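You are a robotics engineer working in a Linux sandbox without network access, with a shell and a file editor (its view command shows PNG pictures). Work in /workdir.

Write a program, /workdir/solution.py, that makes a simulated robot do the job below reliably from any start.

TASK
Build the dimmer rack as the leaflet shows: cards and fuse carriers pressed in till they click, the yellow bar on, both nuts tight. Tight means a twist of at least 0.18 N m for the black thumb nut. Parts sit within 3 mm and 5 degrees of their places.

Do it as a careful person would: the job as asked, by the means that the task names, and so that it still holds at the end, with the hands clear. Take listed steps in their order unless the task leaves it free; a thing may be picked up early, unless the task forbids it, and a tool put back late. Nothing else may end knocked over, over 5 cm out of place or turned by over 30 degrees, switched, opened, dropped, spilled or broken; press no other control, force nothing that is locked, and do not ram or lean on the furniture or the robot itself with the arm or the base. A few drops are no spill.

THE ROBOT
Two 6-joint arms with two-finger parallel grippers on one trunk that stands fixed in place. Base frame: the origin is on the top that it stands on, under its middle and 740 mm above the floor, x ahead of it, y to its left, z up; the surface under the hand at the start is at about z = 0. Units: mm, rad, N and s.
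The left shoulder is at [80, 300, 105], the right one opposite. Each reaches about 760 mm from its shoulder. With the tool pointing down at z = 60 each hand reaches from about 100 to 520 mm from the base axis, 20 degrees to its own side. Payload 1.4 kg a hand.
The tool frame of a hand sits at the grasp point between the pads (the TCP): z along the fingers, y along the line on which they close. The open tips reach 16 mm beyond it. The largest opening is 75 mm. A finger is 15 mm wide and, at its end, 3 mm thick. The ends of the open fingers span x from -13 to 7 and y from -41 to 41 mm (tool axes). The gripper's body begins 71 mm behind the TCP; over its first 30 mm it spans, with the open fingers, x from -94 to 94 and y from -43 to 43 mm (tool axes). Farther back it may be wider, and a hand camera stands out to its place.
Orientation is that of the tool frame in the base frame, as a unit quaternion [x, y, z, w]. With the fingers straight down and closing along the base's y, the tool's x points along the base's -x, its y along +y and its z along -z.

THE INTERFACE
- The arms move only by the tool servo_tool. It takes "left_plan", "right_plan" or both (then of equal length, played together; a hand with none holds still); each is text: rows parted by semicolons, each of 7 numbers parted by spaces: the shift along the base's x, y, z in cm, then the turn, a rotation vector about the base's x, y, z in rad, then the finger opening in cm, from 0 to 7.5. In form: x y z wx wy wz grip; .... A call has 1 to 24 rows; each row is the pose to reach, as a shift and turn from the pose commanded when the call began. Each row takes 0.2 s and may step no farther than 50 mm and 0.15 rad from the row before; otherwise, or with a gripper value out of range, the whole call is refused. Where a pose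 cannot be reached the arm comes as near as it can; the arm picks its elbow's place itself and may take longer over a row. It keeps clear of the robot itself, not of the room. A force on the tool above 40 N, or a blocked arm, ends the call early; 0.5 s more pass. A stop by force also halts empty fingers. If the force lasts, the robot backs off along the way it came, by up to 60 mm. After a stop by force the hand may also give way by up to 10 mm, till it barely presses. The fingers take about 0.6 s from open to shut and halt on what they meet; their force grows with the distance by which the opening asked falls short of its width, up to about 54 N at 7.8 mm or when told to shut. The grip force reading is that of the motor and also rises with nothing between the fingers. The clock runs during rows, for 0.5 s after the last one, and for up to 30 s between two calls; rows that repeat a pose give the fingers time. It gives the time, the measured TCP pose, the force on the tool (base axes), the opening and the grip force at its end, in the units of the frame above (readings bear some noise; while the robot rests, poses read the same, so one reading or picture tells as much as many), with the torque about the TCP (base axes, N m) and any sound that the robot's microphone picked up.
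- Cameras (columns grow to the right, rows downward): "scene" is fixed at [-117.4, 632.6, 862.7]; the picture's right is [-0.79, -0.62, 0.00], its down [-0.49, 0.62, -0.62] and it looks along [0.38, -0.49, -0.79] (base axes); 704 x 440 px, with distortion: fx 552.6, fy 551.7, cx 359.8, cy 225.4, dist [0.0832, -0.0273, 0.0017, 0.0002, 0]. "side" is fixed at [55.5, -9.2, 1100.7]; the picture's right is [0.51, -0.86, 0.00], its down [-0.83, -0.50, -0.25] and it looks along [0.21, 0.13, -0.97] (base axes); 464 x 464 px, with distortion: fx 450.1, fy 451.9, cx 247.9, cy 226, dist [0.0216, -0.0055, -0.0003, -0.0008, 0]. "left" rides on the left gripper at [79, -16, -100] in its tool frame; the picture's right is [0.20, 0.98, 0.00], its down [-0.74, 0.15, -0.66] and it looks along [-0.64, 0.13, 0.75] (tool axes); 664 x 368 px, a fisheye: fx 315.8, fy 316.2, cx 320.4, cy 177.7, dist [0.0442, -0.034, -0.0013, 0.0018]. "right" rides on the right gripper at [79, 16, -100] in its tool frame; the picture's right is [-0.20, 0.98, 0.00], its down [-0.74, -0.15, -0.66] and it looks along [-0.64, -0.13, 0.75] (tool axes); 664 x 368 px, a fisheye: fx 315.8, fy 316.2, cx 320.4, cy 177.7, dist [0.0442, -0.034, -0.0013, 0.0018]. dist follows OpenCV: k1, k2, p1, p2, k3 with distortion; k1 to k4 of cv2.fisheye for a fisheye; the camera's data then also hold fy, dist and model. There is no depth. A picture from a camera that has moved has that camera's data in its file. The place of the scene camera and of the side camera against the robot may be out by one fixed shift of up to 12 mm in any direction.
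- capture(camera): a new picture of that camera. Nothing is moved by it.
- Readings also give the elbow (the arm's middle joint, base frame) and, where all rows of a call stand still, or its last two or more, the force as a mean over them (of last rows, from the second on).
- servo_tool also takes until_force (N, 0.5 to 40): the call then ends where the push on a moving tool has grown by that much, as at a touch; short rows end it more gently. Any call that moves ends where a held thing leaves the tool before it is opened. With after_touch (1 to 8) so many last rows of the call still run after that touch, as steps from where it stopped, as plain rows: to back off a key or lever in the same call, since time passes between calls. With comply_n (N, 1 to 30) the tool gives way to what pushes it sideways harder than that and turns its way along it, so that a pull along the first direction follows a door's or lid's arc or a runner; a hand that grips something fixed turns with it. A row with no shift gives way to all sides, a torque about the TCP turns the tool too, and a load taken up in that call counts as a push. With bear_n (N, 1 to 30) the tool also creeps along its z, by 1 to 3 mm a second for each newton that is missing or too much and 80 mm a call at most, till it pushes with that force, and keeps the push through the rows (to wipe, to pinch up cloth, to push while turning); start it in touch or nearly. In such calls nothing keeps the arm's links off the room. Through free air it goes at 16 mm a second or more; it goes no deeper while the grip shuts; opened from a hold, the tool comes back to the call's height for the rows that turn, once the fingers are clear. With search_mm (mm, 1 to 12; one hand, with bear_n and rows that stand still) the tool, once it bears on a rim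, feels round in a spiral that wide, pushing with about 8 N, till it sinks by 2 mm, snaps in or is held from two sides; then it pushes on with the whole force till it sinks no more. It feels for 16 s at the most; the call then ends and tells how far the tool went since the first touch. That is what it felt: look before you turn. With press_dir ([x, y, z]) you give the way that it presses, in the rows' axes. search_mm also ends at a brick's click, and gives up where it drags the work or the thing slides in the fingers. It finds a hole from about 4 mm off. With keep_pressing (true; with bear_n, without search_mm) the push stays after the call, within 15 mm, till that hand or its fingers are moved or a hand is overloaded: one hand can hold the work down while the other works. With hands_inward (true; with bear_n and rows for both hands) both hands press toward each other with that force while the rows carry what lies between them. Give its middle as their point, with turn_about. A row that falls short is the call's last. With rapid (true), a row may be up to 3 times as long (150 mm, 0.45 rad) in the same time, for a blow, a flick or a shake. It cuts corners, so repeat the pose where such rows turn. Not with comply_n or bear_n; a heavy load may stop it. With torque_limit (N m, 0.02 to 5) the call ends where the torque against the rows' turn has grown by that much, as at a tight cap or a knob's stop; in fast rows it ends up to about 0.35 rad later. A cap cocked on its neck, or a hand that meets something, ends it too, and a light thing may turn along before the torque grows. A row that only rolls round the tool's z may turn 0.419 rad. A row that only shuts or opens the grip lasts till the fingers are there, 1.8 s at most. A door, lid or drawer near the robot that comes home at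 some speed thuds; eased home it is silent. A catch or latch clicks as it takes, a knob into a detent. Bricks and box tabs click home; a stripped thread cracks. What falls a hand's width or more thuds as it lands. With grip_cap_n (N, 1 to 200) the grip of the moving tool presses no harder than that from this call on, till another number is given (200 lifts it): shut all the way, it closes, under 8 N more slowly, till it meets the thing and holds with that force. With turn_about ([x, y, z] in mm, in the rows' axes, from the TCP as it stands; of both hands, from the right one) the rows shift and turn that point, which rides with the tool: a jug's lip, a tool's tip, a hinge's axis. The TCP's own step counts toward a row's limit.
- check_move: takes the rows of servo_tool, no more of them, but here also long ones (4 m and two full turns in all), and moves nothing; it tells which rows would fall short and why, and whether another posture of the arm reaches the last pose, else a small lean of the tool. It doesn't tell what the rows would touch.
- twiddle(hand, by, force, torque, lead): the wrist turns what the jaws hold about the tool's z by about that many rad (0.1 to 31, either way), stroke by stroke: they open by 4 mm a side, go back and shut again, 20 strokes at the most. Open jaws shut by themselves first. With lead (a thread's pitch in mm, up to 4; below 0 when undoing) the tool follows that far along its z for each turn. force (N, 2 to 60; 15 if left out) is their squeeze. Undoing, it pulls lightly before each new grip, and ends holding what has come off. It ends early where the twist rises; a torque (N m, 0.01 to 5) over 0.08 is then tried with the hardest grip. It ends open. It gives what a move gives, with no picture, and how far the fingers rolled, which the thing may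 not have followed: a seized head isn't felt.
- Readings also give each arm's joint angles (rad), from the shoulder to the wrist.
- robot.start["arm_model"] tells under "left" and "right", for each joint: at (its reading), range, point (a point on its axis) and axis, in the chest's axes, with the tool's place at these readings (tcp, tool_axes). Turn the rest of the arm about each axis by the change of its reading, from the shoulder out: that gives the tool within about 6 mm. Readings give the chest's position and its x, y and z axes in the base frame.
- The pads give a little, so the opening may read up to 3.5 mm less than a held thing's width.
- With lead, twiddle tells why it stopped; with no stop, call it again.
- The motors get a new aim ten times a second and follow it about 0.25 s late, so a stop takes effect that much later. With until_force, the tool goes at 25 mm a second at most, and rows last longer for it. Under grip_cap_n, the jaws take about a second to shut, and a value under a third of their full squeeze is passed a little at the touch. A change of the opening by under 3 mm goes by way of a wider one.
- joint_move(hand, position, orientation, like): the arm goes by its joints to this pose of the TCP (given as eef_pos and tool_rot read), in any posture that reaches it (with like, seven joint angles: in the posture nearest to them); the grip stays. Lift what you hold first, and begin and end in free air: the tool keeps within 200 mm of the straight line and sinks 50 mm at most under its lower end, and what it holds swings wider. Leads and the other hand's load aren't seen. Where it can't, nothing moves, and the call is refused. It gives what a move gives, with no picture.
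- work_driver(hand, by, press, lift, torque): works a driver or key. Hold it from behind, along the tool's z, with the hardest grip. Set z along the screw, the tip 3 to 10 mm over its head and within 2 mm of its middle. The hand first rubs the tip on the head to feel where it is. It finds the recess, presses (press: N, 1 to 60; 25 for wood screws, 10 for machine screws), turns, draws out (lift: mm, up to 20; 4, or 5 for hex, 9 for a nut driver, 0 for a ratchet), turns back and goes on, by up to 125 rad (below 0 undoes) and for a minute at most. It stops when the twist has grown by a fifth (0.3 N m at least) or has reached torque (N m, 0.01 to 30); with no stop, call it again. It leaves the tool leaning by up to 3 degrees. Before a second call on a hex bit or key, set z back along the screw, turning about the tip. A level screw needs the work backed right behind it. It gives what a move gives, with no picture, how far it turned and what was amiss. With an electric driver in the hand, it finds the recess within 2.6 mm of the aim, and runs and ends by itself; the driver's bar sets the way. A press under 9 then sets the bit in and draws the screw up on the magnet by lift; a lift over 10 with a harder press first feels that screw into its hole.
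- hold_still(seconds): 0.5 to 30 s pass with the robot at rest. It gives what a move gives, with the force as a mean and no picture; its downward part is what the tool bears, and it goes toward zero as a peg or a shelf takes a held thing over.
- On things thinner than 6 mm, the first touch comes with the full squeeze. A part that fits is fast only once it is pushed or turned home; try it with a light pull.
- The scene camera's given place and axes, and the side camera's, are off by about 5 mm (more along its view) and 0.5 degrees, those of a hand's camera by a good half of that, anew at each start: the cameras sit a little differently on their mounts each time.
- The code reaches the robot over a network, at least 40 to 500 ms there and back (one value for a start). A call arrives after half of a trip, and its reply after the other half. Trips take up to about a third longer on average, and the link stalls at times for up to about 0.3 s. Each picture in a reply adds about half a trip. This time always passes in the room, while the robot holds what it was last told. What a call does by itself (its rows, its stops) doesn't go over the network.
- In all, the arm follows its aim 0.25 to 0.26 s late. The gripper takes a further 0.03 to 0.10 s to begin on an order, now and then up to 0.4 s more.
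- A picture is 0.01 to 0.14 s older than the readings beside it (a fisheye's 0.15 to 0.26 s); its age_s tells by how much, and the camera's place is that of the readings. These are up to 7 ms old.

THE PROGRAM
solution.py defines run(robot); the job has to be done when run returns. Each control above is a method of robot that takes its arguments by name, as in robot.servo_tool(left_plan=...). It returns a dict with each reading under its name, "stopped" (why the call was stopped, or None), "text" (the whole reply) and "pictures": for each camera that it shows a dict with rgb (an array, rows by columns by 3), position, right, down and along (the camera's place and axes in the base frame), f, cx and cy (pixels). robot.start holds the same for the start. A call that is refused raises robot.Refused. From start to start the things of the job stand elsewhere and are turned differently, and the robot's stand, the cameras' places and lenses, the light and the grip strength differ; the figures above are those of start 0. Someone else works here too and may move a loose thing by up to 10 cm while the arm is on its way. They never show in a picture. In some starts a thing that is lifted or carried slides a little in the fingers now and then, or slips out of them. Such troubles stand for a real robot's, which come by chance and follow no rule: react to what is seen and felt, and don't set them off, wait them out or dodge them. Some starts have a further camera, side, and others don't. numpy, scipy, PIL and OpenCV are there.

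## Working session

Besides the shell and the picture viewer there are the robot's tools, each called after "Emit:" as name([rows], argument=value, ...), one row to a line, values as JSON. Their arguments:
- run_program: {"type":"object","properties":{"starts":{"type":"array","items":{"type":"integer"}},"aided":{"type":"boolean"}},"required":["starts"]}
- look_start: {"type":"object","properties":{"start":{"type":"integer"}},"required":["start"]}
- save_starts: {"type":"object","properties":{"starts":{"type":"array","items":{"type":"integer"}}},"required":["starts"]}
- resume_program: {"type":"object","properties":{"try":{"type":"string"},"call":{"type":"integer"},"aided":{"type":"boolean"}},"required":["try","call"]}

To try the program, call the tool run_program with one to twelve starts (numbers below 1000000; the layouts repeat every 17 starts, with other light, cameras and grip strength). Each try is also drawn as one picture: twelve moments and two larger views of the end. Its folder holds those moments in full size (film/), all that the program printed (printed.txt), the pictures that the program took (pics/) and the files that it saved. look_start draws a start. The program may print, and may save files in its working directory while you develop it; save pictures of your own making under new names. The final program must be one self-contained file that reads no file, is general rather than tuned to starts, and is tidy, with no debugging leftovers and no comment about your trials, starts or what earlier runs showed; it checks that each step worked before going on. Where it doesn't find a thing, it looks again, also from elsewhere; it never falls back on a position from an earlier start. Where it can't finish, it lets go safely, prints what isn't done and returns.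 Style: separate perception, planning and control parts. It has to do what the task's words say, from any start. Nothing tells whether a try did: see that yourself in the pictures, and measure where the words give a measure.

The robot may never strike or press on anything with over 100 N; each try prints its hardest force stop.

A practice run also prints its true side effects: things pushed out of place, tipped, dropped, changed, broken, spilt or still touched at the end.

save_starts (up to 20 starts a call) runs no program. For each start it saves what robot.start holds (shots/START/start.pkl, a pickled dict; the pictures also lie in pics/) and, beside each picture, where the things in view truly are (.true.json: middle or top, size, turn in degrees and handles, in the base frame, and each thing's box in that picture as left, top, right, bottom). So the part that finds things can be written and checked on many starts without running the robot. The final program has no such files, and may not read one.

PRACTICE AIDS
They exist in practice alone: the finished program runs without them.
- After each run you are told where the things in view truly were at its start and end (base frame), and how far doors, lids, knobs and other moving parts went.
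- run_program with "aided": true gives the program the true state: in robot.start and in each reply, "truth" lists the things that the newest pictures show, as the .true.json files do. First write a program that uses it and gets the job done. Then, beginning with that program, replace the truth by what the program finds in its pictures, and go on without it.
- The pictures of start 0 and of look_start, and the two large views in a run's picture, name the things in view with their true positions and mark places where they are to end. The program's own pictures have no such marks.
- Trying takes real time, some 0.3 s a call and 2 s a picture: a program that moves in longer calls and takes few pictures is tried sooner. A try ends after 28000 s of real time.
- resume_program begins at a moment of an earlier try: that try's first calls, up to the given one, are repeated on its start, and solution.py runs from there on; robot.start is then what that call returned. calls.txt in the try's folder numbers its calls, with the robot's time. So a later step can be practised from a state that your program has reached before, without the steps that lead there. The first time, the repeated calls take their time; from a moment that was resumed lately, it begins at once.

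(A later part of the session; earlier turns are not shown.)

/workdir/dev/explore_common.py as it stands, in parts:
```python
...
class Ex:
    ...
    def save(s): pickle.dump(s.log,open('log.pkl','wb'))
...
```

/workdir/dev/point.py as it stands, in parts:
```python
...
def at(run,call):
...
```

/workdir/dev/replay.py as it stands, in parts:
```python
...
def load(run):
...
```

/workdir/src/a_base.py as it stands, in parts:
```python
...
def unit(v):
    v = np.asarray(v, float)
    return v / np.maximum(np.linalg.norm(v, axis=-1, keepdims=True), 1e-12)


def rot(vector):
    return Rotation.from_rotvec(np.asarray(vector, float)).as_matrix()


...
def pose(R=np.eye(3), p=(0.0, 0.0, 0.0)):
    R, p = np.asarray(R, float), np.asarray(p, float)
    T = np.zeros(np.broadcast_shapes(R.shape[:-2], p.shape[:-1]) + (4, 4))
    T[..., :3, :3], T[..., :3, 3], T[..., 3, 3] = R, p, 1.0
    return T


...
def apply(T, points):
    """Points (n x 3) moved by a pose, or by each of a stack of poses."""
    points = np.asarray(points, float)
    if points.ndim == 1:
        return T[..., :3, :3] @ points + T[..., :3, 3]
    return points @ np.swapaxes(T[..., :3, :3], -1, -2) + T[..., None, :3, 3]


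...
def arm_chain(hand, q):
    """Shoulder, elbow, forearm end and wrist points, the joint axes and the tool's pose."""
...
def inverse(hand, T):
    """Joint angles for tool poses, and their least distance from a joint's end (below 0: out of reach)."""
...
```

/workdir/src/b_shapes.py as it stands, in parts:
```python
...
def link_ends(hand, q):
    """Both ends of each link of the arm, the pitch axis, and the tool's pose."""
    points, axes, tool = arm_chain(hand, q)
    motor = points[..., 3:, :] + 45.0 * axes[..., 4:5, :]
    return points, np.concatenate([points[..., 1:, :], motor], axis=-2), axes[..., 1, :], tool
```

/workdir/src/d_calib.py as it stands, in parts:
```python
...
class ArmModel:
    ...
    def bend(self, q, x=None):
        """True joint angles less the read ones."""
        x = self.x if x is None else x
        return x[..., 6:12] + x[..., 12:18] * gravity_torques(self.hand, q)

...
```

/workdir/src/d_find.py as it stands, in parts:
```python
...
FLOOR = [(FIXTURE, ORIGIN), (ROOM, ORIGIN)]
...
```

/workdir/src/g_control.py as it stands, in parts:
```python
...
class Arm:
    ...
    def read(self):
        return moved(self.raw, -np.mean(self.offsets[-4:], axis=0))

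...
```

```bash
cd /workdir; cat src/h_job.py; cat dev/point.py
```

```text
# =====================================================================================
# The job, part 1: getting about and looking
# =====================================================================================


def slab(top):
    return [(Body([box((-330, 420), (-700, 700), (-500, top), ANY, traced=False)]), ORIGIN)]


def bench_points(x, y, step, things=FLOOR):
    """Points spread over the bench where nothing tall stands."""
    points = np.array([(a, b, 15.0) for a in np.arange(*x, step) for b in np.arange(*y, step)])
    return points[ball_clearance(points[:, None] + 25 * EZ, np.zeros(1), things, 10.0) > 5]


class Looker:
    """Moves the arms through free air and keeps the scene up to date."""

    def __init__(self, robot):
        self.scene = Scene(robot)
        self.arms, self.rng = self.scene.arms, self.scene.rng

    def balls(self, arm):
        balls = gripper_balls(arm.hand, round(max(arm.gap, arm.opening)))
        return np.r_[balls, load_balls(arm.load.kind, arm.hold)] if arm.load else balls

    def path(self, arm, goal):
        """A free way to some joint readings, or None. If the arm was stopped on its last way, a wider one."""
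        obstacles = self.scene.obstacles(arm.hand) + self.scene.unseen
        for margin in (WIDE_MARGIN, TRAVEL_MARGIN)[not arm.wary:]:
            path = plan_path(arm.model, arm.aimed_q, goal, self.balls(arm), obstacles, self.rng, margin)
            if path is not None:
                return path
        return None

    def drive(self, arm, path):
        """Takes an arm along a way. If it is stopped there, it goes back a little."""
        if path is None:
            raise Trouble("there is no free way for the %s arm" % arm.hand)
        arm.wary = arm.follow(path[1:], 0.7 if arm.load else 1.0, rest=2, dwell=0.7)
        if arm.wary:
            spot, line = arm.tool[:3, 3], np.concatenate([joint_line(a, b) for a, b in zip(path, path[1:])])
            arm.follow(line[joint_distance(arm.q, line).argmin()::-1][:8], 0.5)
            raise Trouble("the %s arm was stopped on its way" % arm.hand, spot)

    def set_opening(self, arm, opening):
        """Opens or shuts empty fingers before a way. If they have no room for that, the arm is drawn back first."""
        if abs(opening - arm.opening) > 5:
            gaps = np.linspace(max(opening, arm.opening), min(opening, arm.opening), 4)
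            swept = np.concatenate([gripper_balls(arm.hand, round(gap)) for gap in gaps])
            if arm_clearance(arm.model, arm.aimed_q[None], swept, self.scene.obstacles(arm.hand))[0] < 5:
                log('      no room to open', arm.hand, arm.opening, opening)  # DEV
                self.park(arm)
            arm.grip(opening)
        arm.opening = opening

    def travel(self, arm, goal, opening=None):
        """Takes an arm to joint readings; the other one makes way if it has to and can."""
        other = self.arms[other_hand(arm.hand)]
        if gap_between(arm.aim, arm.read)[0] > 6 and np.linalg.norm(arm.force) < 3.5:
            arm.aim = arm.read
        if opening is not None:
            self.set_opening(arm, opening)
        room = arm_clearance(arm.model, goal[None], self.balls(arm), other.model.things(other.q, other.gap), 50.0)[0]
        path = self.path(arm, goal) if other.load or room > 45 else None
        if path is None and not other.load:
            self.park(other)
            path = self.path(arm, goal)
        self.drive(arm, path)

    def travel_to(self, arm, tool, opening=None):
        self.travel(arm, arm.model.joints(tool)[0], opening)

    def park(self, arm):
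        if np.abs(arm.aimed_q - REST).max() > 0.1:
            self.drive(arm, self.path(arm, REST))

    def free_arms(self):
        return [arm for arm in self.arms.values() if not arm.load]

    def view_options(self, arm, sight):
        scene = self.scene
        obstacles = scene.obstacles(arm.hand)
        return plan_views(arm.model, arm.q, sight, scene.lens[arm.hand], scene.free_cells(arm.hand, FULL_OPENING),
                          gripper_balls(arm.hand, FULL_OPENING), obstacles + scene.unseen, obstacles, self.rng)

    def note(self, sight, view):
        sight.note(view.camera, view.lens, self.scene.free_cells(view.hand, view.stances[view.hand][1]),
                   self.scene.things() + view.robot_parts[3:])

    def gather(self, sight, count, arms, take=None):
        """Takes so many views of a sight, each from where it adds most."""
        views = []
        for _ in range(count):
            options = sorted(((gain, arm.hand, q) for arm in arms for gain, q in self.view_options(arm, sight)[:3]),
                             key=lambda option: -option[0])
            for _, hand, q in options[:3]:
                try:
                    self.travel(self.arms[hand], q, FULL_OPENING)
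                except Trouble:
                    continue
                views.append((take or self.scene.look)(hand))
                self.note(sight, views[-1])
                break
        return views

    def survey(self):
        """Finds the fixture from high up, then the parts from nearer by."""
        scene, views = self.scene, []
        for arm in self.arms.values():
            arm.follow([REST])
        scene.unseen = slab(175) + [(Body([box((170, 900), (-700, 700), (0, 300), ANY, traced=False),
                                          box((-900, 900), (-900, -470), (0, 900), ANY, traced=False)]), ORIGIN)]
        for _ in range(3):
            for arm, side in zip(self.arms.values(), (1, -1)):
                sight = Sight(bench_points((-170, 171), (-250, 451), 40.0) * (1, side, 1), 380.0)
                views += self.gather(sight, 3, [arm], scene.snap)
                self.park(arm)
            if scene.calibrate(views):
                break
        else:
            raise Trouble("the kitting board isn't to be seen")
        scene.unseen = slab(125) + [(LEAFLET, shift(265, y)) for y in (-110, 90)]
        sight = Sight(bench_points((-300, 201), (-540, 521), 30.0), 300.0)
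        for view in views:
            self.note(sight, view)
        for arm in self.arms.values():
            views += self.gather(sight, 6, [arm])
            self.park(arm)
            sight_fingers([view for view in views if view.hand == arm.hand], arm.model)
            arm.model.refit()
        scene.find_missing(views, *KIT_BOX)
        scene.unseen = []

    def search(self, kind, near=None):
        """Looks for missing parts till one of a kind is found: near a place first, then all over the bench.
        If there is none, the doubted parts must be real."""
        scene, views = self.scene, []
        scene.unseen, wanted = slab(125), scene.missing()[kind]
        boxes = [(KIT_BOX, 8), (BENCH_BOX, 8), (BENCH_BOX, 8)]
        if near is not None:
            boxes.insert(0, (np.clip(near + np.outer((-1, 1), (150, 150, 600)), *BENCH_BOX), 4))
        try:
            for corners, count in boxes:
                sight = Sight(bench_points(*corners.T[:2], 30.0, scene.things()), 280.0)
                for view in views:
                    self.note(sight, view)
                sight.drop_seen()
                views += self.gather(sight, count, self.free_arms())
                scene.find_missing(views, *corners)
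                if scene.missing()[kind] < wanted:
                    return
        finally:
            scene.unseen = []
        for part in scene.parts:
            part.misses = 0
        raise Trouble("a %s is nowhere to be seen" % kind)

    def look_round(self, parts, count):
        """Views of some parts from several sides."""
        scene = self.scene
        skins = [apply(scene.pose_of(part), SKINS[part.kind][0].points) for part in parts]
        scene.unseen = slab(125)
        views = self.gather(Sight(np.concatenate([skin[::len(skin) // 20 + 1] for skin in skins]), 240.0),
                            count, self.free_arms())
        scene.unseen = []
        return views

    def review(self, point):
        """Looks at the parts around a point again, and searches for those that are gone."""
        scene = self.scene
        parts = [part for part in scene.parts if not part.place
                 and np.linalg.norm((scene.middle_of(part) - point)[:2]) < 140]
        views = self.look_round(parts, 3) if parts else []
        gone = [part for part in parts if not scene.locate(part, views, 3.0, 0.1) and not scene.holder(part)]
        scene.parts = [part for part in scene.parts if part not in gone]
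        for part in gone:
            if scene.missing()[part.kind]:
                self.search(part.kind, scene.middle_of(part))

    def watch(self, arm, place):
        """Takes a view with the free hand of what the working hand's camera sees least well:
        the lower end of the held part and the fixture around its place."""
        scene, helper = self.scene, self.arms[other_hand(arm.hand)]
        skin, T = SKINS[arm.load.kind][0], scene.pose_of(arm.load)
        low = np.flatnonzero((skin.points[:, 2] < 40) & (abs(skin.normals[:, 2]) < 0.5))[::3]
        away = np.linalg.norm(FIXTURE.edge - apply(place.T, place.rim * EZ), axis=1)
        around = self.rng.choice(np.argsort(away)[:400], len(low) // 2 + 1)
        sight = Sight(np.r_[apply(T, skin.points[low]), FIXTURE.edge[around]], 200.0,
                      np.r_[skin.normals[low] @ T[:3, :3].T, unit(FIXTURE.sides[around].sum(axis=1))])
        sight.note(arm.tool @ arm.model.mount, scene.lens[arm.hand], scene.free_cells(arm.hand, arm.gap), [])
        scene.unseen = [(body, moved(B, -drop * EZ)) for body, B in arm.model.things(arm.q, arm.gap)
                        for drop in (place.leeway.rise / 2, place.leeway.rise)]
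        views = self.gather(sight, 1, [helper])
        if not views:
            self.park(helper)
        scene.unseen = []
        return [view for view in views if view.sighting]
exec(open('/workdir/dev/replay.py').read())
def checkpoint(*a): pass
def true_near(*a): return ''
def at(run,call):
    D=pickle.load(open(f'/workdir/runs/{run}/dev.pkl','rb'));n=max(k for k in D['points'] if k<=call);S=D['points'][n]
    job=Job(Fake(0));sc=job.scene
    for h,m in sc.models.items():
        d=S['models'][h];m.stand=d['stand'];m.sightings=list(d['sightings']);m.finger_sighting=d['finger_sighting'];m.adopt(d['x'])
    sc.leaflet=[(LEAFLET,T) for T in S['leaflet']];sc.white=S['white'];sc.parts=[];sc.rng.bit_generator.state=S['rng']
    for d in S['parts']:
        p=Part(d['kind'],d['T'],d['information']);vars(p).update(d);p.place=next((q for q in PLACES if q.name==d['place']),None);sc.parts.append(p)
    for h,a in sc.arms.items():
        vars(a).update(S['arms'][h]);a.load=None if a.load is None else sc.parts[a.load];a.robot.T[h]=a.aim
    return job,sc,D
def nearest(sc,p): return min(sc.parts,key=lambda q:np.linalg.norm(sc.middle_of(q)[:2]-p[:2]))
def truth_parts(D,call,sc):
    t=[c[2]['truth'] for c in D['calls'][:call] if c[2].get('truth')][-1];B=sc.models['left'].stand
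    return [(x['name'],apply(B,np.array(x['centre'])).round(),x['yaw'],x['tilt']) for x in t]
```

```bash
cd /workdir; cat src/e_scene.py; sed -n 1,80p src/d_calib.py
```

```text
# =====================================================================================
# Perception, part 4: the scene as it is believed to be, and looking at it
# =====================================================================================

BOARD_GUESS = (360.0, 0.0, 0.0)
# Boxes (lowest and highest corner): where the parts are laid out, and where one that has rolled away may be.
KIT_BOX = np.array([(-340.0, -570.0, 6.0), (215.0, 560.0, 130.0)])
BENCH_BOX = np.array([(-420.0, -595.0, 6.0), (400.0, 595.0, 145.0)])


def hold_information(hold, slide, twist):
    """How firmly a held part's pose is known, if it may have slid and twisted so much between the pads."""
    to_tool = shift(z=-PAD_Z) @ hold
    lever = np.array([six(to_tool @ small(1e-3 * row) @ inv(to_tool)) for row in np.eye(6)]).T / 1e-3
    return lever.T @ np.diag(np.array([slide, 0.7, slide, 0.02, twist, 0.02]) ** -2.0) @ lever


class Part:
    """A part, its pose, how firmly that is known (as an information matrix), and how far it has got."""

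    def __init__(self, kind, T, information):
        self.kind, self.body, self.T, self.information = kind, SHAPES[kind], T, information
        self.place, self.bad_grips, self.drags, self.misses = None, [], 0, 0
        self.unsure = self.clicked = self.fast = self.stuck = self.set_aside = False

    @property
    def doubted(self):
        """Whether taking it up has failed so often that it may be something else."""
        return self.misses >= 4


class Scene:
    """The arms, the parts found so far, and room that is kept clear because it hasn't been seen yet."""

    def __init__(self, robot):
        self.rng, self.arms, self.parts = np.random.default_rng(0), {}, []
        self.models = {hand: ArmModel(hand, shift(*-np.array(BOARD_GUESS))) for hand in HANDS}
        for hand in HANDS:
            self.arms[hand] = Arm(robot, hand, self.models[hand], self.arms)
        self.lens = {hand: Lens(robot.start["pictures"][hand]) for hand in HANDS}
        self.white, self.leaflet, self.unseen, self.masks = {}, [], [], {}

    def holder(self, part):
        return next((arm for arm in self.arms.values() if arm.load is part), None)

    def pose_of(self, part):
        arm = self.holder(part)
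        return arm.tool @ arm.hold if arm else part.T

    def middle_of(self, part):
        return apply(self.pose_of(part), part.body.middle)

    def lying(self):
        """The parts that are neither held nor in a place."""
        return [part for part in self.parts if not part.place and not self.holder(part)]

    def loose(self, without=()):
        """The leaflet and the parts, as bodies with poses."""
        return self.leaflet + [(part.body, self.pose_of(part)) for part in self.parts if part not in without]

    def things(self, without=()):
        """All but the arms."""
        return FLOOR + [(STAND, self.models["left"].base)] + self.loose(without)

    def obstacles(self, hand):
        """All that an arm is known to be able to run into."""
        other = self.arms[other_hand(hand)]
        return self.things([self.arms[hand].load]) + other.model.things(other.q, other.gap)

    def missing(self):
        kinds = [part.kind for part in self.parts if not part.doubted]
        return {kind: max(count - kinds.count(kind), 0) for kind, count in KIT.items()}

    def free_cells(self, hand, gap):
        """How far each cell of a camera's picture is from its border and from its own gripper (0 to 1)."""
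        key = (hand, round(gap / 3))
        if key not in self.masks:
            lens, mount = self.lens[hand], self.models[hand].mount
            depth = cast(gripper_things(ORIGIN, gap), mount[:3, 3], lens.cell_rays.reshape(-1, 3) @ mount[:3, :3].T)[0]
            room = ndimage.distance_transform_edt(np.isinf(depth).reshape(lens.cell_used.shape) & lens.cell_used)
            self.masks[key] = np.clip((room - 3) / 16, 0, 1)
        return self.masks[key]

    def snap(self, hand):
        """A new view, placed by the arm's model alone."""
        rgb = np.array(self.arms[hand].picture()["rgb"], np.uint8)
        view = View(rgb, self.lens[hand], hand, {h: (arm.q, arm.gap) for h, arm in self.arms.items()})
        view.white = self.white.get(hand)
        place_view(view, self.models)
        return view

    def look(self, hand):
        """A new view, checked against the fixture; the arm's model learns from it."""
        view, model = self.snap(hand), self.models[hand]
        share = sight_fixture(view, self.loose(), (8, 5, 3, 2) if len(model.sightings) < 8 else (5, 3, 2))
        if view.sighting:
            log('      look', hand, 'share %.2f' % share, 'off', six(inv(view.camera) @ view.sighting[0]) * [1, 1, 1, 57, 57, 57])  # DEV
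            model.sightings.append(sighting_row(view))
            model.refit()
            place_view(view, self.models)
        return view

    def calibrate(self, views):
        """Finds the fixture and first models of the arms from a few views. Tells whether it has."""
        def set_white():
            for hand in HANDS:
                self.white[hand] = board_white([v for v in views if v.hand == hand])
            for view in views:
                view.white = self.white[view.hand]

        set_white()
        search_fixture(views, self.models, self.rng)
        for reaches in ((14, 9, 5, 3), (6, 4, 3, 2)):
            for view in views:
                view.sighting = None
                place_view(view, self.models)
            set_white()
            shares = [sight_fixture(view, [], reaches) for view in views]
            for hand, model in self.models.items():
                model.sightings = [sighting_row(v) for v in views if v.hand == hand and v.sighting]
                if model.sightings:
                    model.refit()
        for view in views:
            place_view(view, self.models)
        return np.median(shares) > 0.4 and min(len(model.sightings) for model in self.models.values()) >= 2

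    def find_missing(self, views, low, high):
        """Adds the missing parts that the views show within a box."""
        for view in views:
            place_view(view, self.models)
        clues = [Evidence(view, FLOOR) for view in views]
        self.leaflet = self.leaflet or [(LEAFLET, find_leaflet(clues, self.rng))]
        for guess in find_parts(clues, self.missing(), self.things()[len(FLOOR):], low, high, self.rng):
            self.parts.append(Part(guess.kind, guess.T, guess.information))
            log('   found', guess.kind, self.middle_of(self.parts[-1]), 'tilt %.0f gain %.2f share %.2f' % (np.degrees(np.arccos(guess.T[2, 2])), guess.gain, guess.share))  # DEV

    def rivals(self, part, clues, others, mm):
        """Guesses for a part that has been moved a little, or has slid in the hand."""
        T, middle, arm = self.pose_of(part), part.body.middle, self.holder(part)
        if arm:
            poses = slid_poses(part.kind, T, arm.tool @ shift(z=PAD_Z), max(mm, 0.7), clues, self.rng)
            return [Guess(part.kind, P, clues, others, loosened(hold_information(inv(arm.tool) @ P, 3.0, 0.1),
                                                                spring_at(middle, mm, 0.01))) for P in poses]
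        steps = np.r_[np.zeros((1, 6)), self.rng.normal(0, 1, (200, 6)) * np.repeat([4, 0.15], 3)]
        poses = search_poses(part.kind, T @ shift(*middle) @ small(steps) @ shift(*-middle), clues, self.rng)
        return [Guess(part.kind, P, clues, others, rest=T if gap_between(P, T)[1] < 0.3 else P) for P in poses]

    def locate(self, part, views, mm=0.7, rad=0.012):
        """Measures a part anew; it is thought to have stayed put within so much.
        Gives False if the views should show it and don't."""
        T, others, middle, arm = self.pose_of(part), self.loose([part]), part.body.middle, self.holder(part)
        clues = [Evidence(view, FLOOR + others) for view in views]
        if support(part.kind, T[None], clues)[1, 0] < 30:
            log('      hidden', part.kind)  # DEV
            return True
        first = Guess(part.kind, T, clues, others, loosened(part.information, spring_at(middle, mm, rad)),
                      reaches=(9, 6, 4, 2.5, 2)[mm < 2.5:])
        log('      locate', part.kind, 'gain %.2f share %.2f cells %d' % (first.gain, first.share, first.cells), 'by', about(middle) @ six(inv(T) @ first.T) * [1, 1, 1, 57, 57, 57])  # DEV
        rivals = [] if first.sound and first.share > 0.7 else self.rivals(part, clues, others, mm)
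        if part.kind in ROUND and not arm:
            poses = lookalikes(part.kind, first.T)[:1 if first.share > 0.8 else None]
            rivals += [Guess(part.kind, P, clues, others) for P in poses]
        guess = max([first] + [rival for rival in rivals if rival.sound or rival.T[:3, 2] @ T[:3, 2] > 0.95],
                    key=lambda guess: guess.merit + 0.2 * abs(guess.merit) * (guess is first))
        guess is first or log('      again ', part.kind, 'gain %.2f share %.2f cells %d' % (guess.gain, guess.share, guess.cells), 'by', about(middle) @ six(inv(T) @ guess.T) * [1, 1, 1, 57, 57, 57])  # DEV
        part.unsure = not guess.likely
        if part.unsure:
            return False
        if part.kind in ROUND:
            guess.T = pose(frame(guess.T[:3, 2], T[:3, 1]), guess.T[:3, 3])
        part.T, part.information = guess.T, guess.information
        if arm:
            arm.hold = inv(arm.tool) @ guess.T
        return True

    def strays(self, view, point):
        """The parts lying near a point that a view doesn't show as it should."""
        near = [part for part in self.lying() if np.linalg.norm(self.middle_of(part) - point) < 130]
        weighed = [support(part.kind, part.T[None], [Evidence(view, FLOOR + self.loose([part]))])[:, 0]
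                   for part in near]
        log('      strays', [(part.kind, round(gain / (cells + 10), 2), round(cells)) for part, (gain, cells) in zip(near, weighed)])  # DEV
        return [part for part, (gain, cells) in zip(near, weighed) if cells > 100 and gain < 0.6 * cells]

    def lying_on(self, part):
        """The parts that would be lifted with this one."""
        points, eye = apply(part.T, SKINS[part.kind][1].points), self.middle_of(part) + 3000 * EZ
        span = np.linalg.norm(points - eye, axis=1)
        return [other for other in self.lying() if other is not part
                and (cast([(other.body, other.T)], eye, unit(points - eye))[0] < span - 1).sum() > 5]


# =====================================================================================
# Perception, part 2: where the hands and their cameras truly are, learnt from the fixture
# =====================================================================================

WRIST_LIMIT = 1.35


class ArmModel:
    """Turns joint readings into true poses in the world. Its unknowns are the pose of the arm's foot,
    an offset and a sag of each joint, and the seat of the camera."""

    SPREAD = np.r_[[20] * 3, [0.02] * 3, [0.012] * 3, [0.04] * 3,
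                   1e-6, 0.001, 0.002, 0.008, 0.01, 0.004, 2.5, 2.5, 5, [0.005] * 3]

    def __init__(self, hand, stand):
        self.hand, self.stand, self.sightings, self.finger_sighting = hand, stand, [], None
        self.adopt(np.zeros(len(self.SPREAD)))

    def adopt(self, x):
        self.x, self.base, self.mount = x, self.foot(x), MOUNT[self.hand] @ small(x[18:])

    def foot(self, x):
        return self.stand @ shift(*ARM_BASE[self.hand]) @ small(x[..., :6]) @ shift(*-ARM_BASE[self.hand])

    def bend(self, q, x=None):
        """True joint angles less the read ones."""
        x = self.x if x is None else x
        return x[..., 6:12] + x[..., 12:18] * gravity_torques(self.hand, q)

    def tool(self, q):
        """The tool's true pose at these joint readings."""
        return self.base @ forward(self.hand, q + self.bend(q))

    def camera(self, q, x):
        return self.foot(x) @ forward(self.hand, q + self.bend(q, x)) @ MOUNT[self.hand] @ small(x[..., 18:])

    def joints(self, T):
        """The joint readings at which the tool truly has these poses, and how far they are from a limit."""
        true, margin = inverse(self.hand, inv(self.base) @ T)
        q = true - self.bend(true - self.x[6:12])
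        read_margin = np.minimum(q - JOINT_LOW, JOINT_HIGH - q).min(axis=-1)
        return q, np.minimum(np.minimum(margin, read_margin), WRIST_LIMIT - abs(q[..., 4]))

    def things(self, q, gap):
        """The arm as bodies with poses."""
        starts, ends, axis, tool = link_ends(self.hand, q + self.bend(q))
        links = self.base @ pose(frame(ends - starts, axis + 0.01), starts)
        return gripper_things(self.base @ tool, gap) + [(CAMERA_ARM, self.base @ tool)] + list(zip(LINKS, links))

    def refit(self):
        """Fits the unknowns to all sightings, trusting those less that don't go with the rest."""
        q, seen, weight = (np.array(column) for column in zip(*self.sightings))
        x, probes = self.x, np.r_[np.zeros((1, len(self.x))), np.diag(1e-3 * self.SPREAD)]
        for round_ in range(5):
            trials = (x + probes)[:, None]
            misfit, weights = six(seen @ inv(self.camera(q, trials))), weight
            if self.finger_sighting:
                mount, finger_weight = self.finger_sighting
                misfit = np.concatenate([misfit, six(mount @ inv(MOUNT[self.hand] @ small(trials[..., 18:])))], 1)
                weights = np.r_[weight, finger_weight[None]]
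            slopes = np.moveaxis(misfit[1:] - misfit[0], 0, -1) / 1e-3
            strain = np.einsum("ni,nij,nj->n", misfit[0], weights, misfit[0])
            weights = weights / (1 + strain / max(12.0, 2 * np.median(strain)))[:, None, None]
            pull = np.einsum("nik,nij->kj", slopes, weights @ misfit[0][..., None])[:, 0] + x / self.SPREAD
            stiffness = np.einsum("nik,nil->kl", slopes, weights @ slopes) + np.eye(len(x))
            x = x - self.SPREAD * np.linalg.solve(stiffness, pull)
        self.adopt(x)


def loosened(information, spring):
    """The information that is left when a measured pose hangs on a spring."""
    return information - information @ np.linalg.solve(information + spring, information)


def slack_at(camera):
    return spring_at(camera[:3, 3], 0.45, 0.0018)
```

```bash
cd /workdir; cat > tmp/e1.py <<'E'
exec(open('/workdir/dev/point.py').read())
run,call='029_start5107',158
job,sc,D=at(run,call)
name,args,reply=D['calls'][call-1]
print(reply['text'][:1500] if 'text' in reply else reply.keys())
hand='right';arm=sc.arms[hand]
rows=np.array([[float(v) for v in r.split()] for r in args[hand+'_plan'].split(';')])
poses=pose(rot(rows[:,3:6])@arm.aim[:3,:3],arm.aim[:3,3]+10*rows[:,:3])
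poses=np.r_[[arm.aim],poses]
q=inverse(hand,poses)[0]
for k in range(len(q)):
    s,e,_,T=link_ends(hand,q[k][None]+arm.model.bend(q[k][None]))
    print(k,q[k].round(2),apply(arm.model.base,e[0]).round().tolist())
print(FLOOR[0][0].__dict__.keys())
E
python3 tmp/e1.py; grep -n "FLOOR\|^STAND\|^ROOM\|WALL" src/b_shapes.py
```

```text
dict_keys(['stopped', 'time', 'left_eef_pos', 'left_tool_rot', 'left_force', 'left_ft_torque', 'left_finger_gap', 'left_finger_force', 'left_joint angles', 'left_elbow', 'right_eef_pos', 'right_tool_rot', 'right_force', 'right_ft_torque', 'right_finger_gap', 'right_finger_force', 'right_joint angles', 'right_elbow', "right joints allow a turn about the tool's z of", 'the right forearm leant on something, up to 35 N', 'chest position', 'chest axes', 'truth'])
0 [ 1.46  0.58 -0.11  0.63 -0.77 -1.28] [[-299.0, -247.0, 321.0], [-271.0, -4.0, 260.0], [-267.0, 27.0, 193.0], [-263.0, 67.0, 212.0]]
1 [ 1.45  0.54 -0.11  0.63 -0.77 -1.27] [[-297.0, -256.0, 326.0], [-265.0, -11.0, 276.0], [-259.0, 23.0, 211.0], [-255.0, 62.0, 232.0]]
2 [ 1.41  0.47 -0.13  0.64 -0.78 -1.25] [[-294.0, -274.0, 336.0], [-253.0, -27.0, 309.0], [-245.0, 12.0, 246.0], [-239.0, 49.0, 270.0]]
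3 [ 1.37  0.39 -0.14  0.64 -0.79 -1.24] [[-293.0, -293.0, 345.0], [-242.0, -46.0, 339.0], [-232.0, -2.0, 281.0], [-226.0, 33.0, 308.0]]
4 [ 1.34  0.32 -0.15  0.65 -0.8  -1.22] [[-293.0, -312.0, 352.0], [-234.0, -67.0, 369.0], [-221.0, -19.0, 314.0], [-214.0, 13.0, 344.0]]
5 [ 1.3   0.25 -0.16  0.65 -0.81 -1.2 ] [[-294.0, -331.0, 358.0], [-228.0, -91.0, 396.0], [-212.0, -39.0, 346.0], [-204.0, -9.0, 378.0]]
6 [ 1.26  0.17 -0.17  0.65 -0.82 -1.19] [[-297.0, -350.0, 362.0], [-224.0, -116.0, 422.0], [-205.0, -61.0, 376.0], [-197.0, -35.0, 411.0]]
7 [ 1.23  0.1  -0.19  0.66 -0.83 -1.17] [[-302.0, -369.0, 365.0], [-222.0, -144.0, 446.0], [-201.0, -86.0, 404.0], [-193.0, -62.0, 442.0]]
8 [ 1.19  0.03 -0.2   0.66 -0.83 -1.16] [[-307.0, -388.0, 366.0], [-223.0, -172.0, 467.0], [-198.0, -113.0, 431.0], [-191.0, -92.0, 470.0]]
9 [ 1.16 -0.05 -0.21  0.67 -0.84 -1.14] [[-314.0, -406.0, 366.0], [-226.0, -202.0, 486.0], [-199.0, -141.0, 456.0], [-192.0, -124.0, 497.0]]
10 [ 1.12 -0.12 -0.22  0.67 -0.85 -1.13] [[-322.0, -423.0, 364.0], [-232.0, -233.0, 503.0], [-202.0, -171.0, 478.0], [-196.0, -157.0, 521.0]]
11 [ 1.09 -0.19 -0.23  0.68 -0.86 -1.11] [[-332.0, -440.0, 361.0], [-241.0, -264.0, 518.0], [-208.0, -201.0, 498.0], [-203.0, -190.0, 542.0]]
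12 [ 1.05 -0.27 -0.25  0.68 -0.87 -1.09] [[-342.0, -456.0, 357.0], [-253.0, -295.0, 530.0], [-216.0, -233.0, 516.0], [-213.0, -225.0, 560.0]]
13 [ 1.02 -0.34 -0.26  0.68 -0.88 -1.08] [[-353.0, -471.0, 351.0], [-267.0, -327.0, 539.0], [-227.0, -264.0, 531.0], [-226.0, -260.0, 576.0]]
14 [ 0.98 -0.41 -0.27  0.69 -0.88 -1.06] [[-365.0, -484.0, 344.0], [-283.0, -357.0, 546.0], [-241.0, -296.0, 544.0], [-241.0, -295.0, 589.0]]
15 [ 0.94 -0.48 -0.28  0.69 -0.89 -1.05] [[-378.0, -497.0, 335.0], [-302.0, -387.0, 549.0], [-258.0, -327.0, 554.0], [-260.0, -329.0, 599.0]]
16 [ 0.91 -0.56 -0.29  0.7  -0.9  -1.03] [[-391.0, -508.0, 326.0], [-323.0, -415.0, 550.0], [-278.0, -358.0, 560.0], [-282.0, -362.0, 605.0]]
17 [ 0.87 -0.63 -0.31  0.7  -0.91 -1.02] [[-404.0, -518.0, 315.0], [-345.0, -442.0, 548.0], [-299.0, -387.0, 564.0], [-306.0, -394.0, 608.0]]
18 [ 0.85 -0.67 -0.31  0.7  -0.91 -1.01] [[-412.0, -522.0, 308.0], [-359.0, -457.0, 546.0], [-312.0, -403.0, 565.0], [-320.0, -411.0, 609.0]]
19 [ 0.79 -0.59 -0.34  0.74 -0.85 -0.98] [[-406.0, -504.0, 321.0], [-340.0, -433.0, 554.0], [-289.0, -381.0, 566.0], [-295.0, -386.0, 611.0]]
20 [ 0.71 -0.48 -0.38  0.8  -0.76 -0.94] [[-395.0, -480.0, 336.0], [-311.0, -405.0, 561.0], [-255.0, -357.0, 565.0], [-257.0, -358.0, 610.0]]
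21 [ 0.63 -0.38 -0.41  0.85 -0.68 -0.9 ] [[-380.0, -458.0, 347.0], [-277.0, -382.0, 565.0], [-217.0, -339.0, 560.0], [-215.0, -337.0, 604.0]]
22 [ 0.55 -0.27 -0.45  0.9  -0.6  -0.86] [[-361.0, -440.0, 356.0], [-241.0, -365.0, 565.0], [-179.0, -327.0, 551.0], [-172.0, -323.0, 595.0]]
23 [ 0.47 -0.17 -0.49  0.95 -0.52 -0.82] [[-340.0, -425.0, 362.0], [-203.0, -354.0, 561.0], [-139.0, -322.0, 539.0], [-128.0, -316.0, 582.0]]
24 [ 0.44 -0.14 -0.5   0.97 -0.49 -0.81] [[-332.0, -421.0, 363.0], [-189.0, -351.0, 559.0], [-126.0, -322.0, 535.0], [-113.0, -315.0, 577.0]]
dict_keys(['solids', 'planes', 'colours', 'first', 'low', 'high', 'corners', 'middle', 'radius', 'edge', 'tangent', 'smooth', 'sides'])
176:ROOM = Body([box((-425, 425), (-600, 600), (-200, 0), MAT, traced=False),
236:STAND = Body([cylinder(0, 0, 48, (0, 80), ANY, sides=10), box((-160, 32), (-32, 32), (80, 900), ANY)]
```

```bash
cd /workdir; sed -n 170,249p src/b_shapes.py; ls runs/029_start5107/film | head -20
```

```text
            box((-56, 56), (-13, 13), (78, 80), colour),
            box(*zip(HANDLE - HANDLE_HALF, HANDLE + HANDLE_HALF), colour),
            *(box(x, (-height, -0.9), z, tint, traced=False) for x, z, height, tint in components)]


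FIXTURE = Body(fixture_solids(), edge_step=6.0)
ROOM = Body([box((-425, 425), (-600, 600), (-200, 0), MAT, traced=False),
             box((425, 900), (-1200, 1200), (-200, 1500), ANY, traced=False),
             box((-1200, 900), (-1200, -600), (-200, 1500), ANY, traced=False),
             box((-425, 425), (610, 1400), (-200, 120), ANY, traced=False),
             box((130, 425), (610, 1400), (0, 280), ANY, traced=False),
             box((-1200, -495), (-600, -470), (-200, 1500), ANY, traced=False)])
LEAFLET = Body([Solid([(x, y, z) for y in (-210, 210) for x, z in ((-97, 0), (96, 0), (96, 265), (41, 265))],
                      ANY, traced=False)])
SHAPES = {
    "power card": Body(card_solids(RED, ((-34, -2), (30, 58), 12.5, BLUE), ((6, 32), (38, 50), 12, BLACK))),
    "control card": Body(card_solids(GREEN, ((-36, 36), (22, 62), 4, ANY))),
    "triac card": Body(card_solids(BLUE, ((-31, -9), (39, 61), 11, ORANGE), ((-30, -10), (22, 30), 9, YELLOW),
                                   ((7, 33), (35, 60), 11, BLACK))),
    "fuse carrier": Body([cylinder(0, 0, 7.8, (22, 39.9), BLACK), cylinder(0, 0, 6.4, (39.9, 40), ORANGE),
                          cylinder(0, 0, 3.15, (5.5, 22), METAL, sides=12),
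                          cylinder(0, 0, 3.15, (0, 5.5), ANY, sides=12, traced=False)], edge_step=2.5),
    "nut": Body([cylinder(0, 0, 12.8, (5, 14.95), BLACK, sides=20), cylinder(0, 0, 7, (0.05, 5), BLACK, sides=12),
                 cylinder(0, 0, 3.3, (0, 15), HOLE, sides=12)], edge_step=2.5),
    "bar": Body([box((-7, 7), (-118, 118), (0, 10), YELLOW)]
                + [cylinder(0, y, 3.5, (-0.05, 10.05), HOLE, sides=12) for _, y in STUDS]),
}
CARDS, ROUND = ("power card", "control card", "triac card"), ("fuse carrier", "nut")
KIT = {"control card": 1, "power card": 1, "triac card": 3, "bar": 1, "fuse carrier": 3, "nut": 2}

# The gripper in the tool's axes. A finger by levels: z, back, front and thickness.
FULL_OPENING, TIP, REACH, PAD_Z = 75.0, 13.0, 14.0, 9.0
FINGER_LEVELS = np.array([(TIP, -6.5, 6.5, 2.0), (-15, -28.5, 7.8, 6.3), (-44, -54, 9.5, 18), (-66, -92, 13, 30)])
LEFT_MOUNT = pose(frame((-0.643, 0.133, 0.7541), (-0.7385, 0.153, -0.6567)), (79.0, -16.3, -100.4))
MOUNT = {"left": LEFT_MOUNT, "right": np.diag([1, -1, 1, 1.0]) @ LEFT_MOUNT @ np.diag([-1, 1, 1, 1.0])}


def finger_solids(side, out=0.0, grow=0.0, colour=ANY):
    return [Solid([(x, (y + out) * side, z + grow * (z == TIP)) for z, back, front, thick in FINGER_LEVELS[k:k + 2]
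                   for x in (back - grow, front + grow) for y in (-grow, thick + grow)], colour, traced=k == 0)
            for k in range(3)]


@functools.cache
def gripper_balls(hand, opening):
    """Balls (x, y, z, radius) that fill the gripper of a hand, or of either one."""
    balls, z = [], REACH - 1.5
    while z > -62:
        back, front, thick = (np.interp(-z, -FINGER_LEVELS[:, 0], FINGER_LEVELS[:, k]) for k in (1, 2, 3))
        radius = max(thick / 2 + 0.3, 1.5)
        count = int(math.ceil((front - back - 2 * radius) / (1.3 * radius + 3))) + 1
        balls += [(x, side * (opening / 2 + radius), z, radius)
                  for x in np.linspace(back + radius, front - radius, count) for side in (1, -1)]
        z -= 0.8 * radius + 3
    y = MOUNT[hand][1, 3] if hand else 0.0
    balls += [(x, b, -76, 17) for x in (-78, -56, -33, -10) for b in (-33, -11, 11, 33)]
    balls += [(-44, 0, c, 34) for c in (-108, -138, -168)] + [(x, y / 2, -112, 13) for x in (0, 20, 40, 60)]
    return np.array(balls + [(82, y + b, -110, 20) for b in (-7, 7)])


FINGERS = {side: Body(finger_solids(side, grow=0.7)) for side in (1, -1)}
OPEN_FINGERS = Body([s for side in (1, -1) for s in finger_solids(side, FULL_OPENING / 2, colour=BLACK)], 1.5)
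PALM = Body([box((-92, 14), (-47, 47), (-90, -58), ANY), box((-78, -10), (-34, 34), (-200, -90), ANY)])
CAMERA_ARM = Body([box((-10, 66), (-20, 20), (-122, -102), ANY), box((62, 100), (-40, 40), (-128, -92), ANY)])
LINKS = [Body([box((-45, 45), (-42, 42), (-42, length + 42), ANY)])
         for length in (UPPER_ARM, math.hypot(*FOREARM), WRIST_LINK, 45.0)]
STAND = Body([cylinder(0, 0, 48, (0, 80), ANY, sides=10), box((-160, 32), (-32, 32), (80, 900), ANY)]
             + [solid for x, y, _ in ARM_BASE.values() for solid in (
                 box((x - 38, x + 38), (y - 102, y + 102), (0, 6), ANY), cylinder(x, y, 42, (0, 135), ANY, sides=10))])


def gripper_things(tool, gap):
    return [(PALM, tool)] + [(FINGERS[side], tool @ shift(y=side * gap / 2)) for side in (1, -1)]


def link_ends(hand, q):
    """Both ends of each link of the arm, the pitch axis, and the tool's pose."""
    points, axes, tool = arm_chain(hand, q)
    motor = points[..., 3:, :] + 45.0 * axes[..., 4:5, :]
    return points, np.concatenate([points[..., 1:, :], motor], axis=-2), axes[..., 1, :], tool
00_0s.png
01_39s.png
02_89s.png
03_169s.png
04_258s.png
05_368s.png
06_517s.png
07_718s.png
08_994s.png
09_1169s.png
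10_1371s.png
11_1563s.png
```

View /workdir/runs/029_start5107/film/05_368s.png

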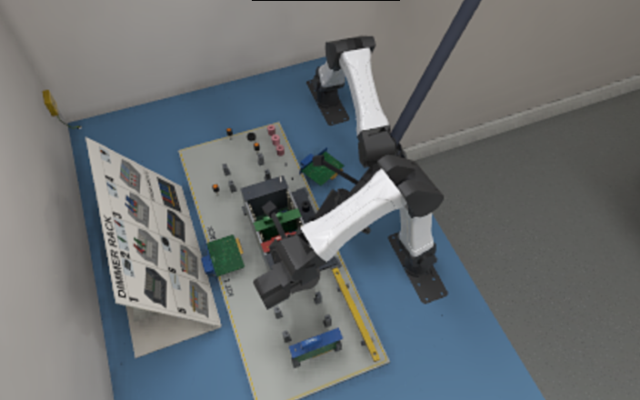

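```bash
cd /workdir; cat > tmp/e2.py <<'E'
exec(open('/workdir/src/a_base.py').read())
import json
from PIL import Image
im=np.array(Image.open('start0/pics/000_scene.png').convert('RGB'));c=json.load(open('start0/pics/000_scene.json'));print(c)
S=3;big=cv2.resize(im,None,fx=S,fy=S,interpolation=cv2.INTER_CUBIC)
R=np.array([c['right'],c['down'],c['along']]);p=np.array(c['position'])
K=np.array([[c['f'],0,c['cx']],[0,c['fy'],c['cy']],[0,0,1]])
def pr(P):
    X=(np.atleast_2d(P)-p)@R.T
    return (cv2.projectPoints(X,np.zeros(3),np.zeros(3),K,np.array(c['dist']))[0][:,0]+.5)*S, X[:,2]
for h,T in (('left',pose(Rotation.from_quat([0,1,-.003,-.008]).as_matrix(),[397.8,296,115.7])),('right',pose(Rotation.from_quat([0.002,1,.002,-.019]).as_matrix(),[395.8,-296.9,121.7]))):
    q=inverse(h,T)[0];pts,ax,tool=arm_chain(h,q)
    sh,el,fo,wr=pts;d=unit(fo-el);up=np.cross(d,ax[1]);kn=el+14.3*d+58.3*up
    for P,r,col in [(el,50,(255,0,0))]+[(el+(fo-el)*s,r,(255,0,0)) for s,r in ((.2,46),(.4,42),(.6,42),(.8,42),(1,48))]+[(kn,38,(0,255,0))]+[(sh+(el-sh)*s,42,(0,0,255)) for s in (0,.62,.8)]:
        u,z=pr(P);cv2.circle(big,tuple(int(v) for v in u[0]),int(r*c['f']/z[0]*S),col,1);cv2.circle(big,tuple(int(v) for v in u[0]),2,col,-1)
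Image.fromarray(big[300:1320,500:2112]).save('tmp/o.png')
E
python3 tmp/e2.py
```

```text
{'position': [-117.4, 632.6, 862.7], 'right': [-0.7862, -0.618, 0.0], 'down': [-0.4856, 0.6177, -0.6185], 'along': [0.3823, -0.4863, -0.7858], 'f': 552.6, 'cx': 359.8, 'cy': 225.4, 'fy': 551.7, 'dist': [0.0832, -0.0273, 0.0017, 0.0002, 0], 'model': 'radial', 'age_s': 0.077}
```

View /workdir/tmp/o.png

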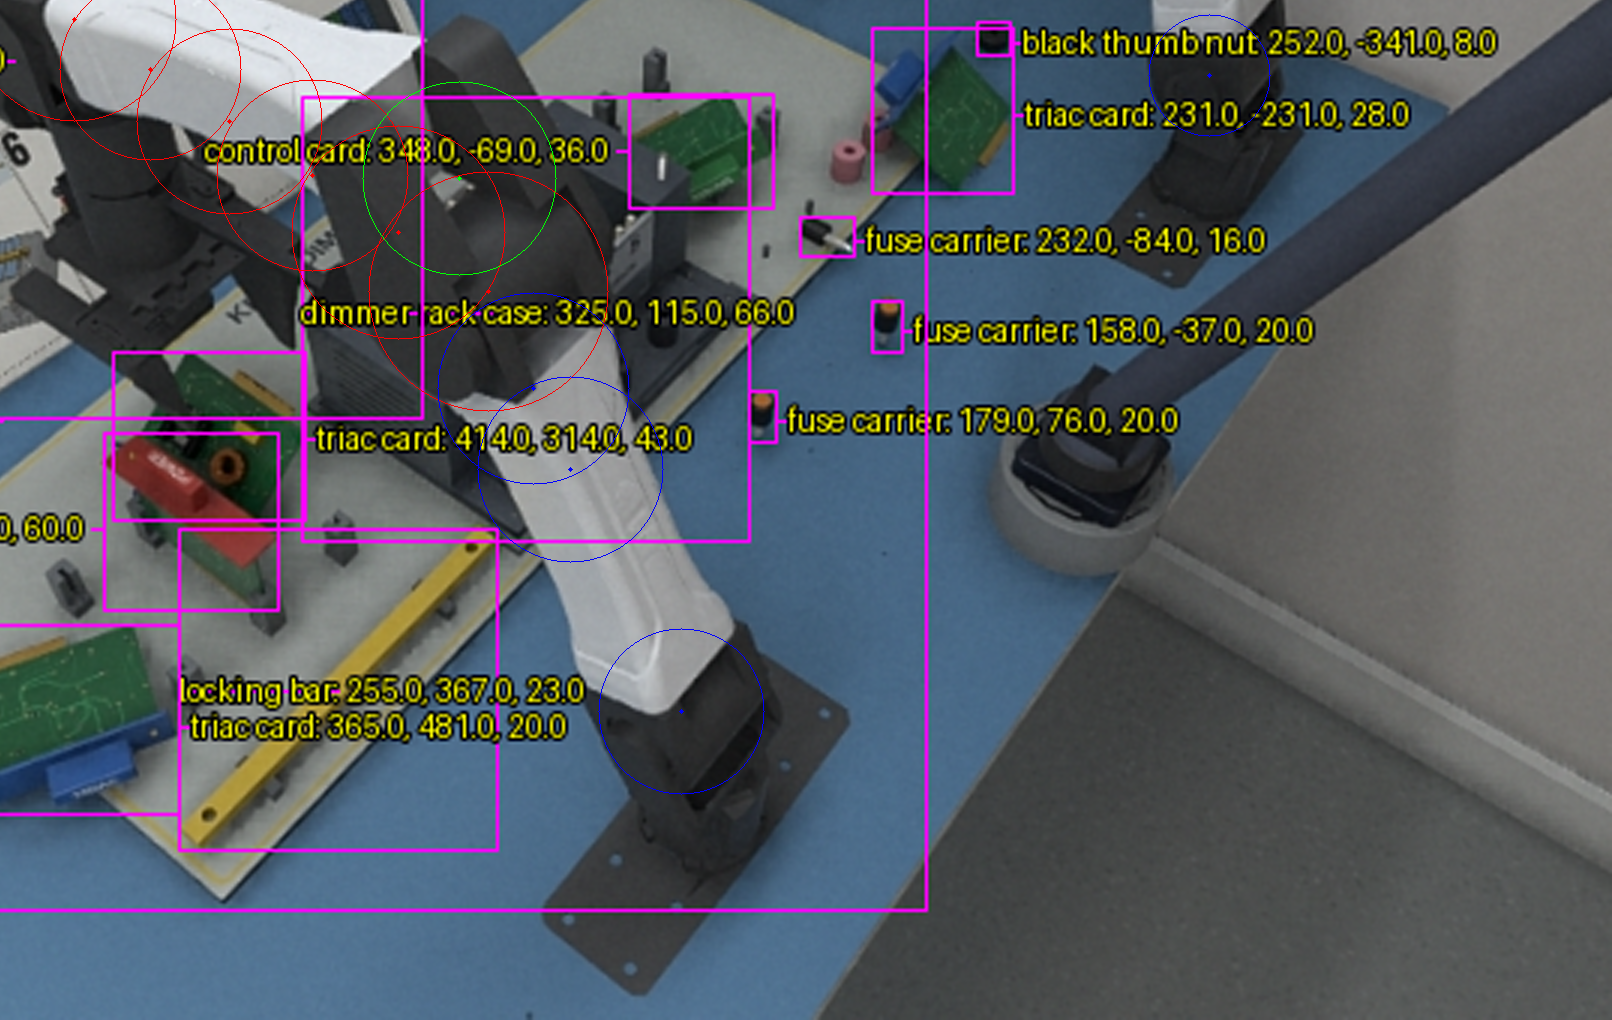

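```bash
cd /workdir; grep -n "link_ends\|LINKS\b\|LINK_BALLS\|arm_chain" src/*.py; cat dev/dry.py | head -60; cat dev/build.py
```

```text
src/a_base.py:120:def arm_chain(hand, q):
src/a_base.py:139:    return arm_chain(hand, q)[2]
src/a_base.py:166:    points, axes, tool = arm_chain(hand, q)
src/b_shapes.py:234:LINKS = [Body([box((-45, 45), (-42, 42), (-42, length + 42), ANY)])
src/b_shapes.py:245:def link_ends(hand, q):
src/b_shapes.py:247:    points, axes, tool = arm_chain(hand, q)
src/d_calib.py:48:        starts, ends, axis, tool = link_ends(self.hand, q + self.bend(q))
src/d_calib.py:50:        return gripper_things(self.base @ tool, gap) + [(CAMERA_ARM, self.base @ tool)] + list(zip(LINKS, links))
src/f_plan.py:11:LINK_BALLS = np.array([(0, 0.62, 42), (0, 0.8, 42), (0, 1.0, 50), (1, 0.2, 46), (1, 0.4, 42), (1, 0.6, 42),
src/f_plan.py:34:    starts, ends, _, tool = link_ends(hand, q)
src/f_plan.py:52:    starts, ends, _, tool = link_ends(model.hand, q + model.bend(q))
src/f_plan.py:53:    link, share = LINK_BALLS[:, 0].astype(int), LINK_BALLS[:, 1:2]
src/f_plan.py:55:    room = ball_clearance(apply(model.base, centres), np.r_[balls[:, 3], LINK_BALLS[:, 2]], obstacles, within)
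src/g_control.py:147:        points, axes, tool = arm_chain(self.hand, self.q)
# dry.py RUN [noclick]: plays the job from the first checkpoint with a robot that only follows its rows
exec(open('/workdir/dev/point.py').read());import traceback,types
def log(*a):
    if any(w in str(a[0]) for w in('route','TROUBLE','drag','confirm','no room')): print(*a)
D=pickle.load(open(f'/workdir/runs/{sys.argv[1]}/dev.pkl','rb'));job,sc,D=at(sys.argv[1],min(D['points']))
Scene.look=lambda s,h:types.SimpleNamespace(hand=h,sighting=True)
Scene.locate=lambda *a:True;Scene.strays=lambda *a:[];Looker.note=lambda *a:None
W={};_take=Handler.take
def take(s,arm,part,tool,grips,grip,*a): W[arm.hand]=grips.width[grip]-.5;_take(s,arm,part,tool,grips,grip,*a)
Handler.take=take
_stroke=Fitter.stroke
def stroke(s,arm,*a): W[arm.hand]=25;r=_stroke(s,arm,*a);return r[0],r[1],True
Fitter.stroke=stroke
_t=Arm.take
def t(s,r): _t(s,r);s.gap=max(s.gap,W.get(s.hand,0))
Arm.take=t
_p=Arm.push
def p(s,f): s.clicks+=f>=12 and(len(sys.argv)<3 or not s.load);s.aim=s.read;return False
Arm.push=p;Fitter.tighten=lambda *a:True
_c=Fitter.confirm
def c(s,part,place,T,v): return _c(s,part,place,place.T if part.kind=='nut' and part.place else T,v)
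Fitter.confirm=c
for step in STEPS:
    if not job.finish(step): break
job.wind_up();print(time.process_time())
# build.py [hooks] [extra ...] [START=word,word ...] [RUN@CALL[=word,word]]
import glob,sys,pickle,base64,zlib
src=''.join(open(f).read() for f in sorted(glob.glob('/workdir/src/*.py')))
if len(sys.argv)==1: src=''.join(l for l in src.splitlines(True) if '# DEV' not in l)
subsets={}
for a in sys.argv[1:]:
    if '@' in a:
        a,_,only=a.partition('=');run,n=a.split('@');S=pickle.load(open(f'/workdir/runs/{run}/dev.pkl','rb'))['points'][int(n)];S['n']=int(n);S['only']=only and only.split(',')
        src+='\nRESUME=%r\n'%base64.b64encode(zlib.compress(pickle.dumps(S)))
    elif '=' in a:
        s,w=a.split('=');st=pickle.load(open(f'/workdir/shots/{s}/start.pkl','rb'));subsets[tuple(round(v) for v in st['pictures']['scene']['position'])]=w.split(',')
if subsets: src+='\nSUBSETS=%r\n'%subsets
for a in sys.argv[1:]:
    if '@' not in a and '=' not in a: src+='\n\n'+open(f'/workdir/dev/{a}.py').read()
open('/workdir/solution.py','w').write(src)
compile(src,'solution.py','exec');print(len(src.splitlines()),'lines')
```

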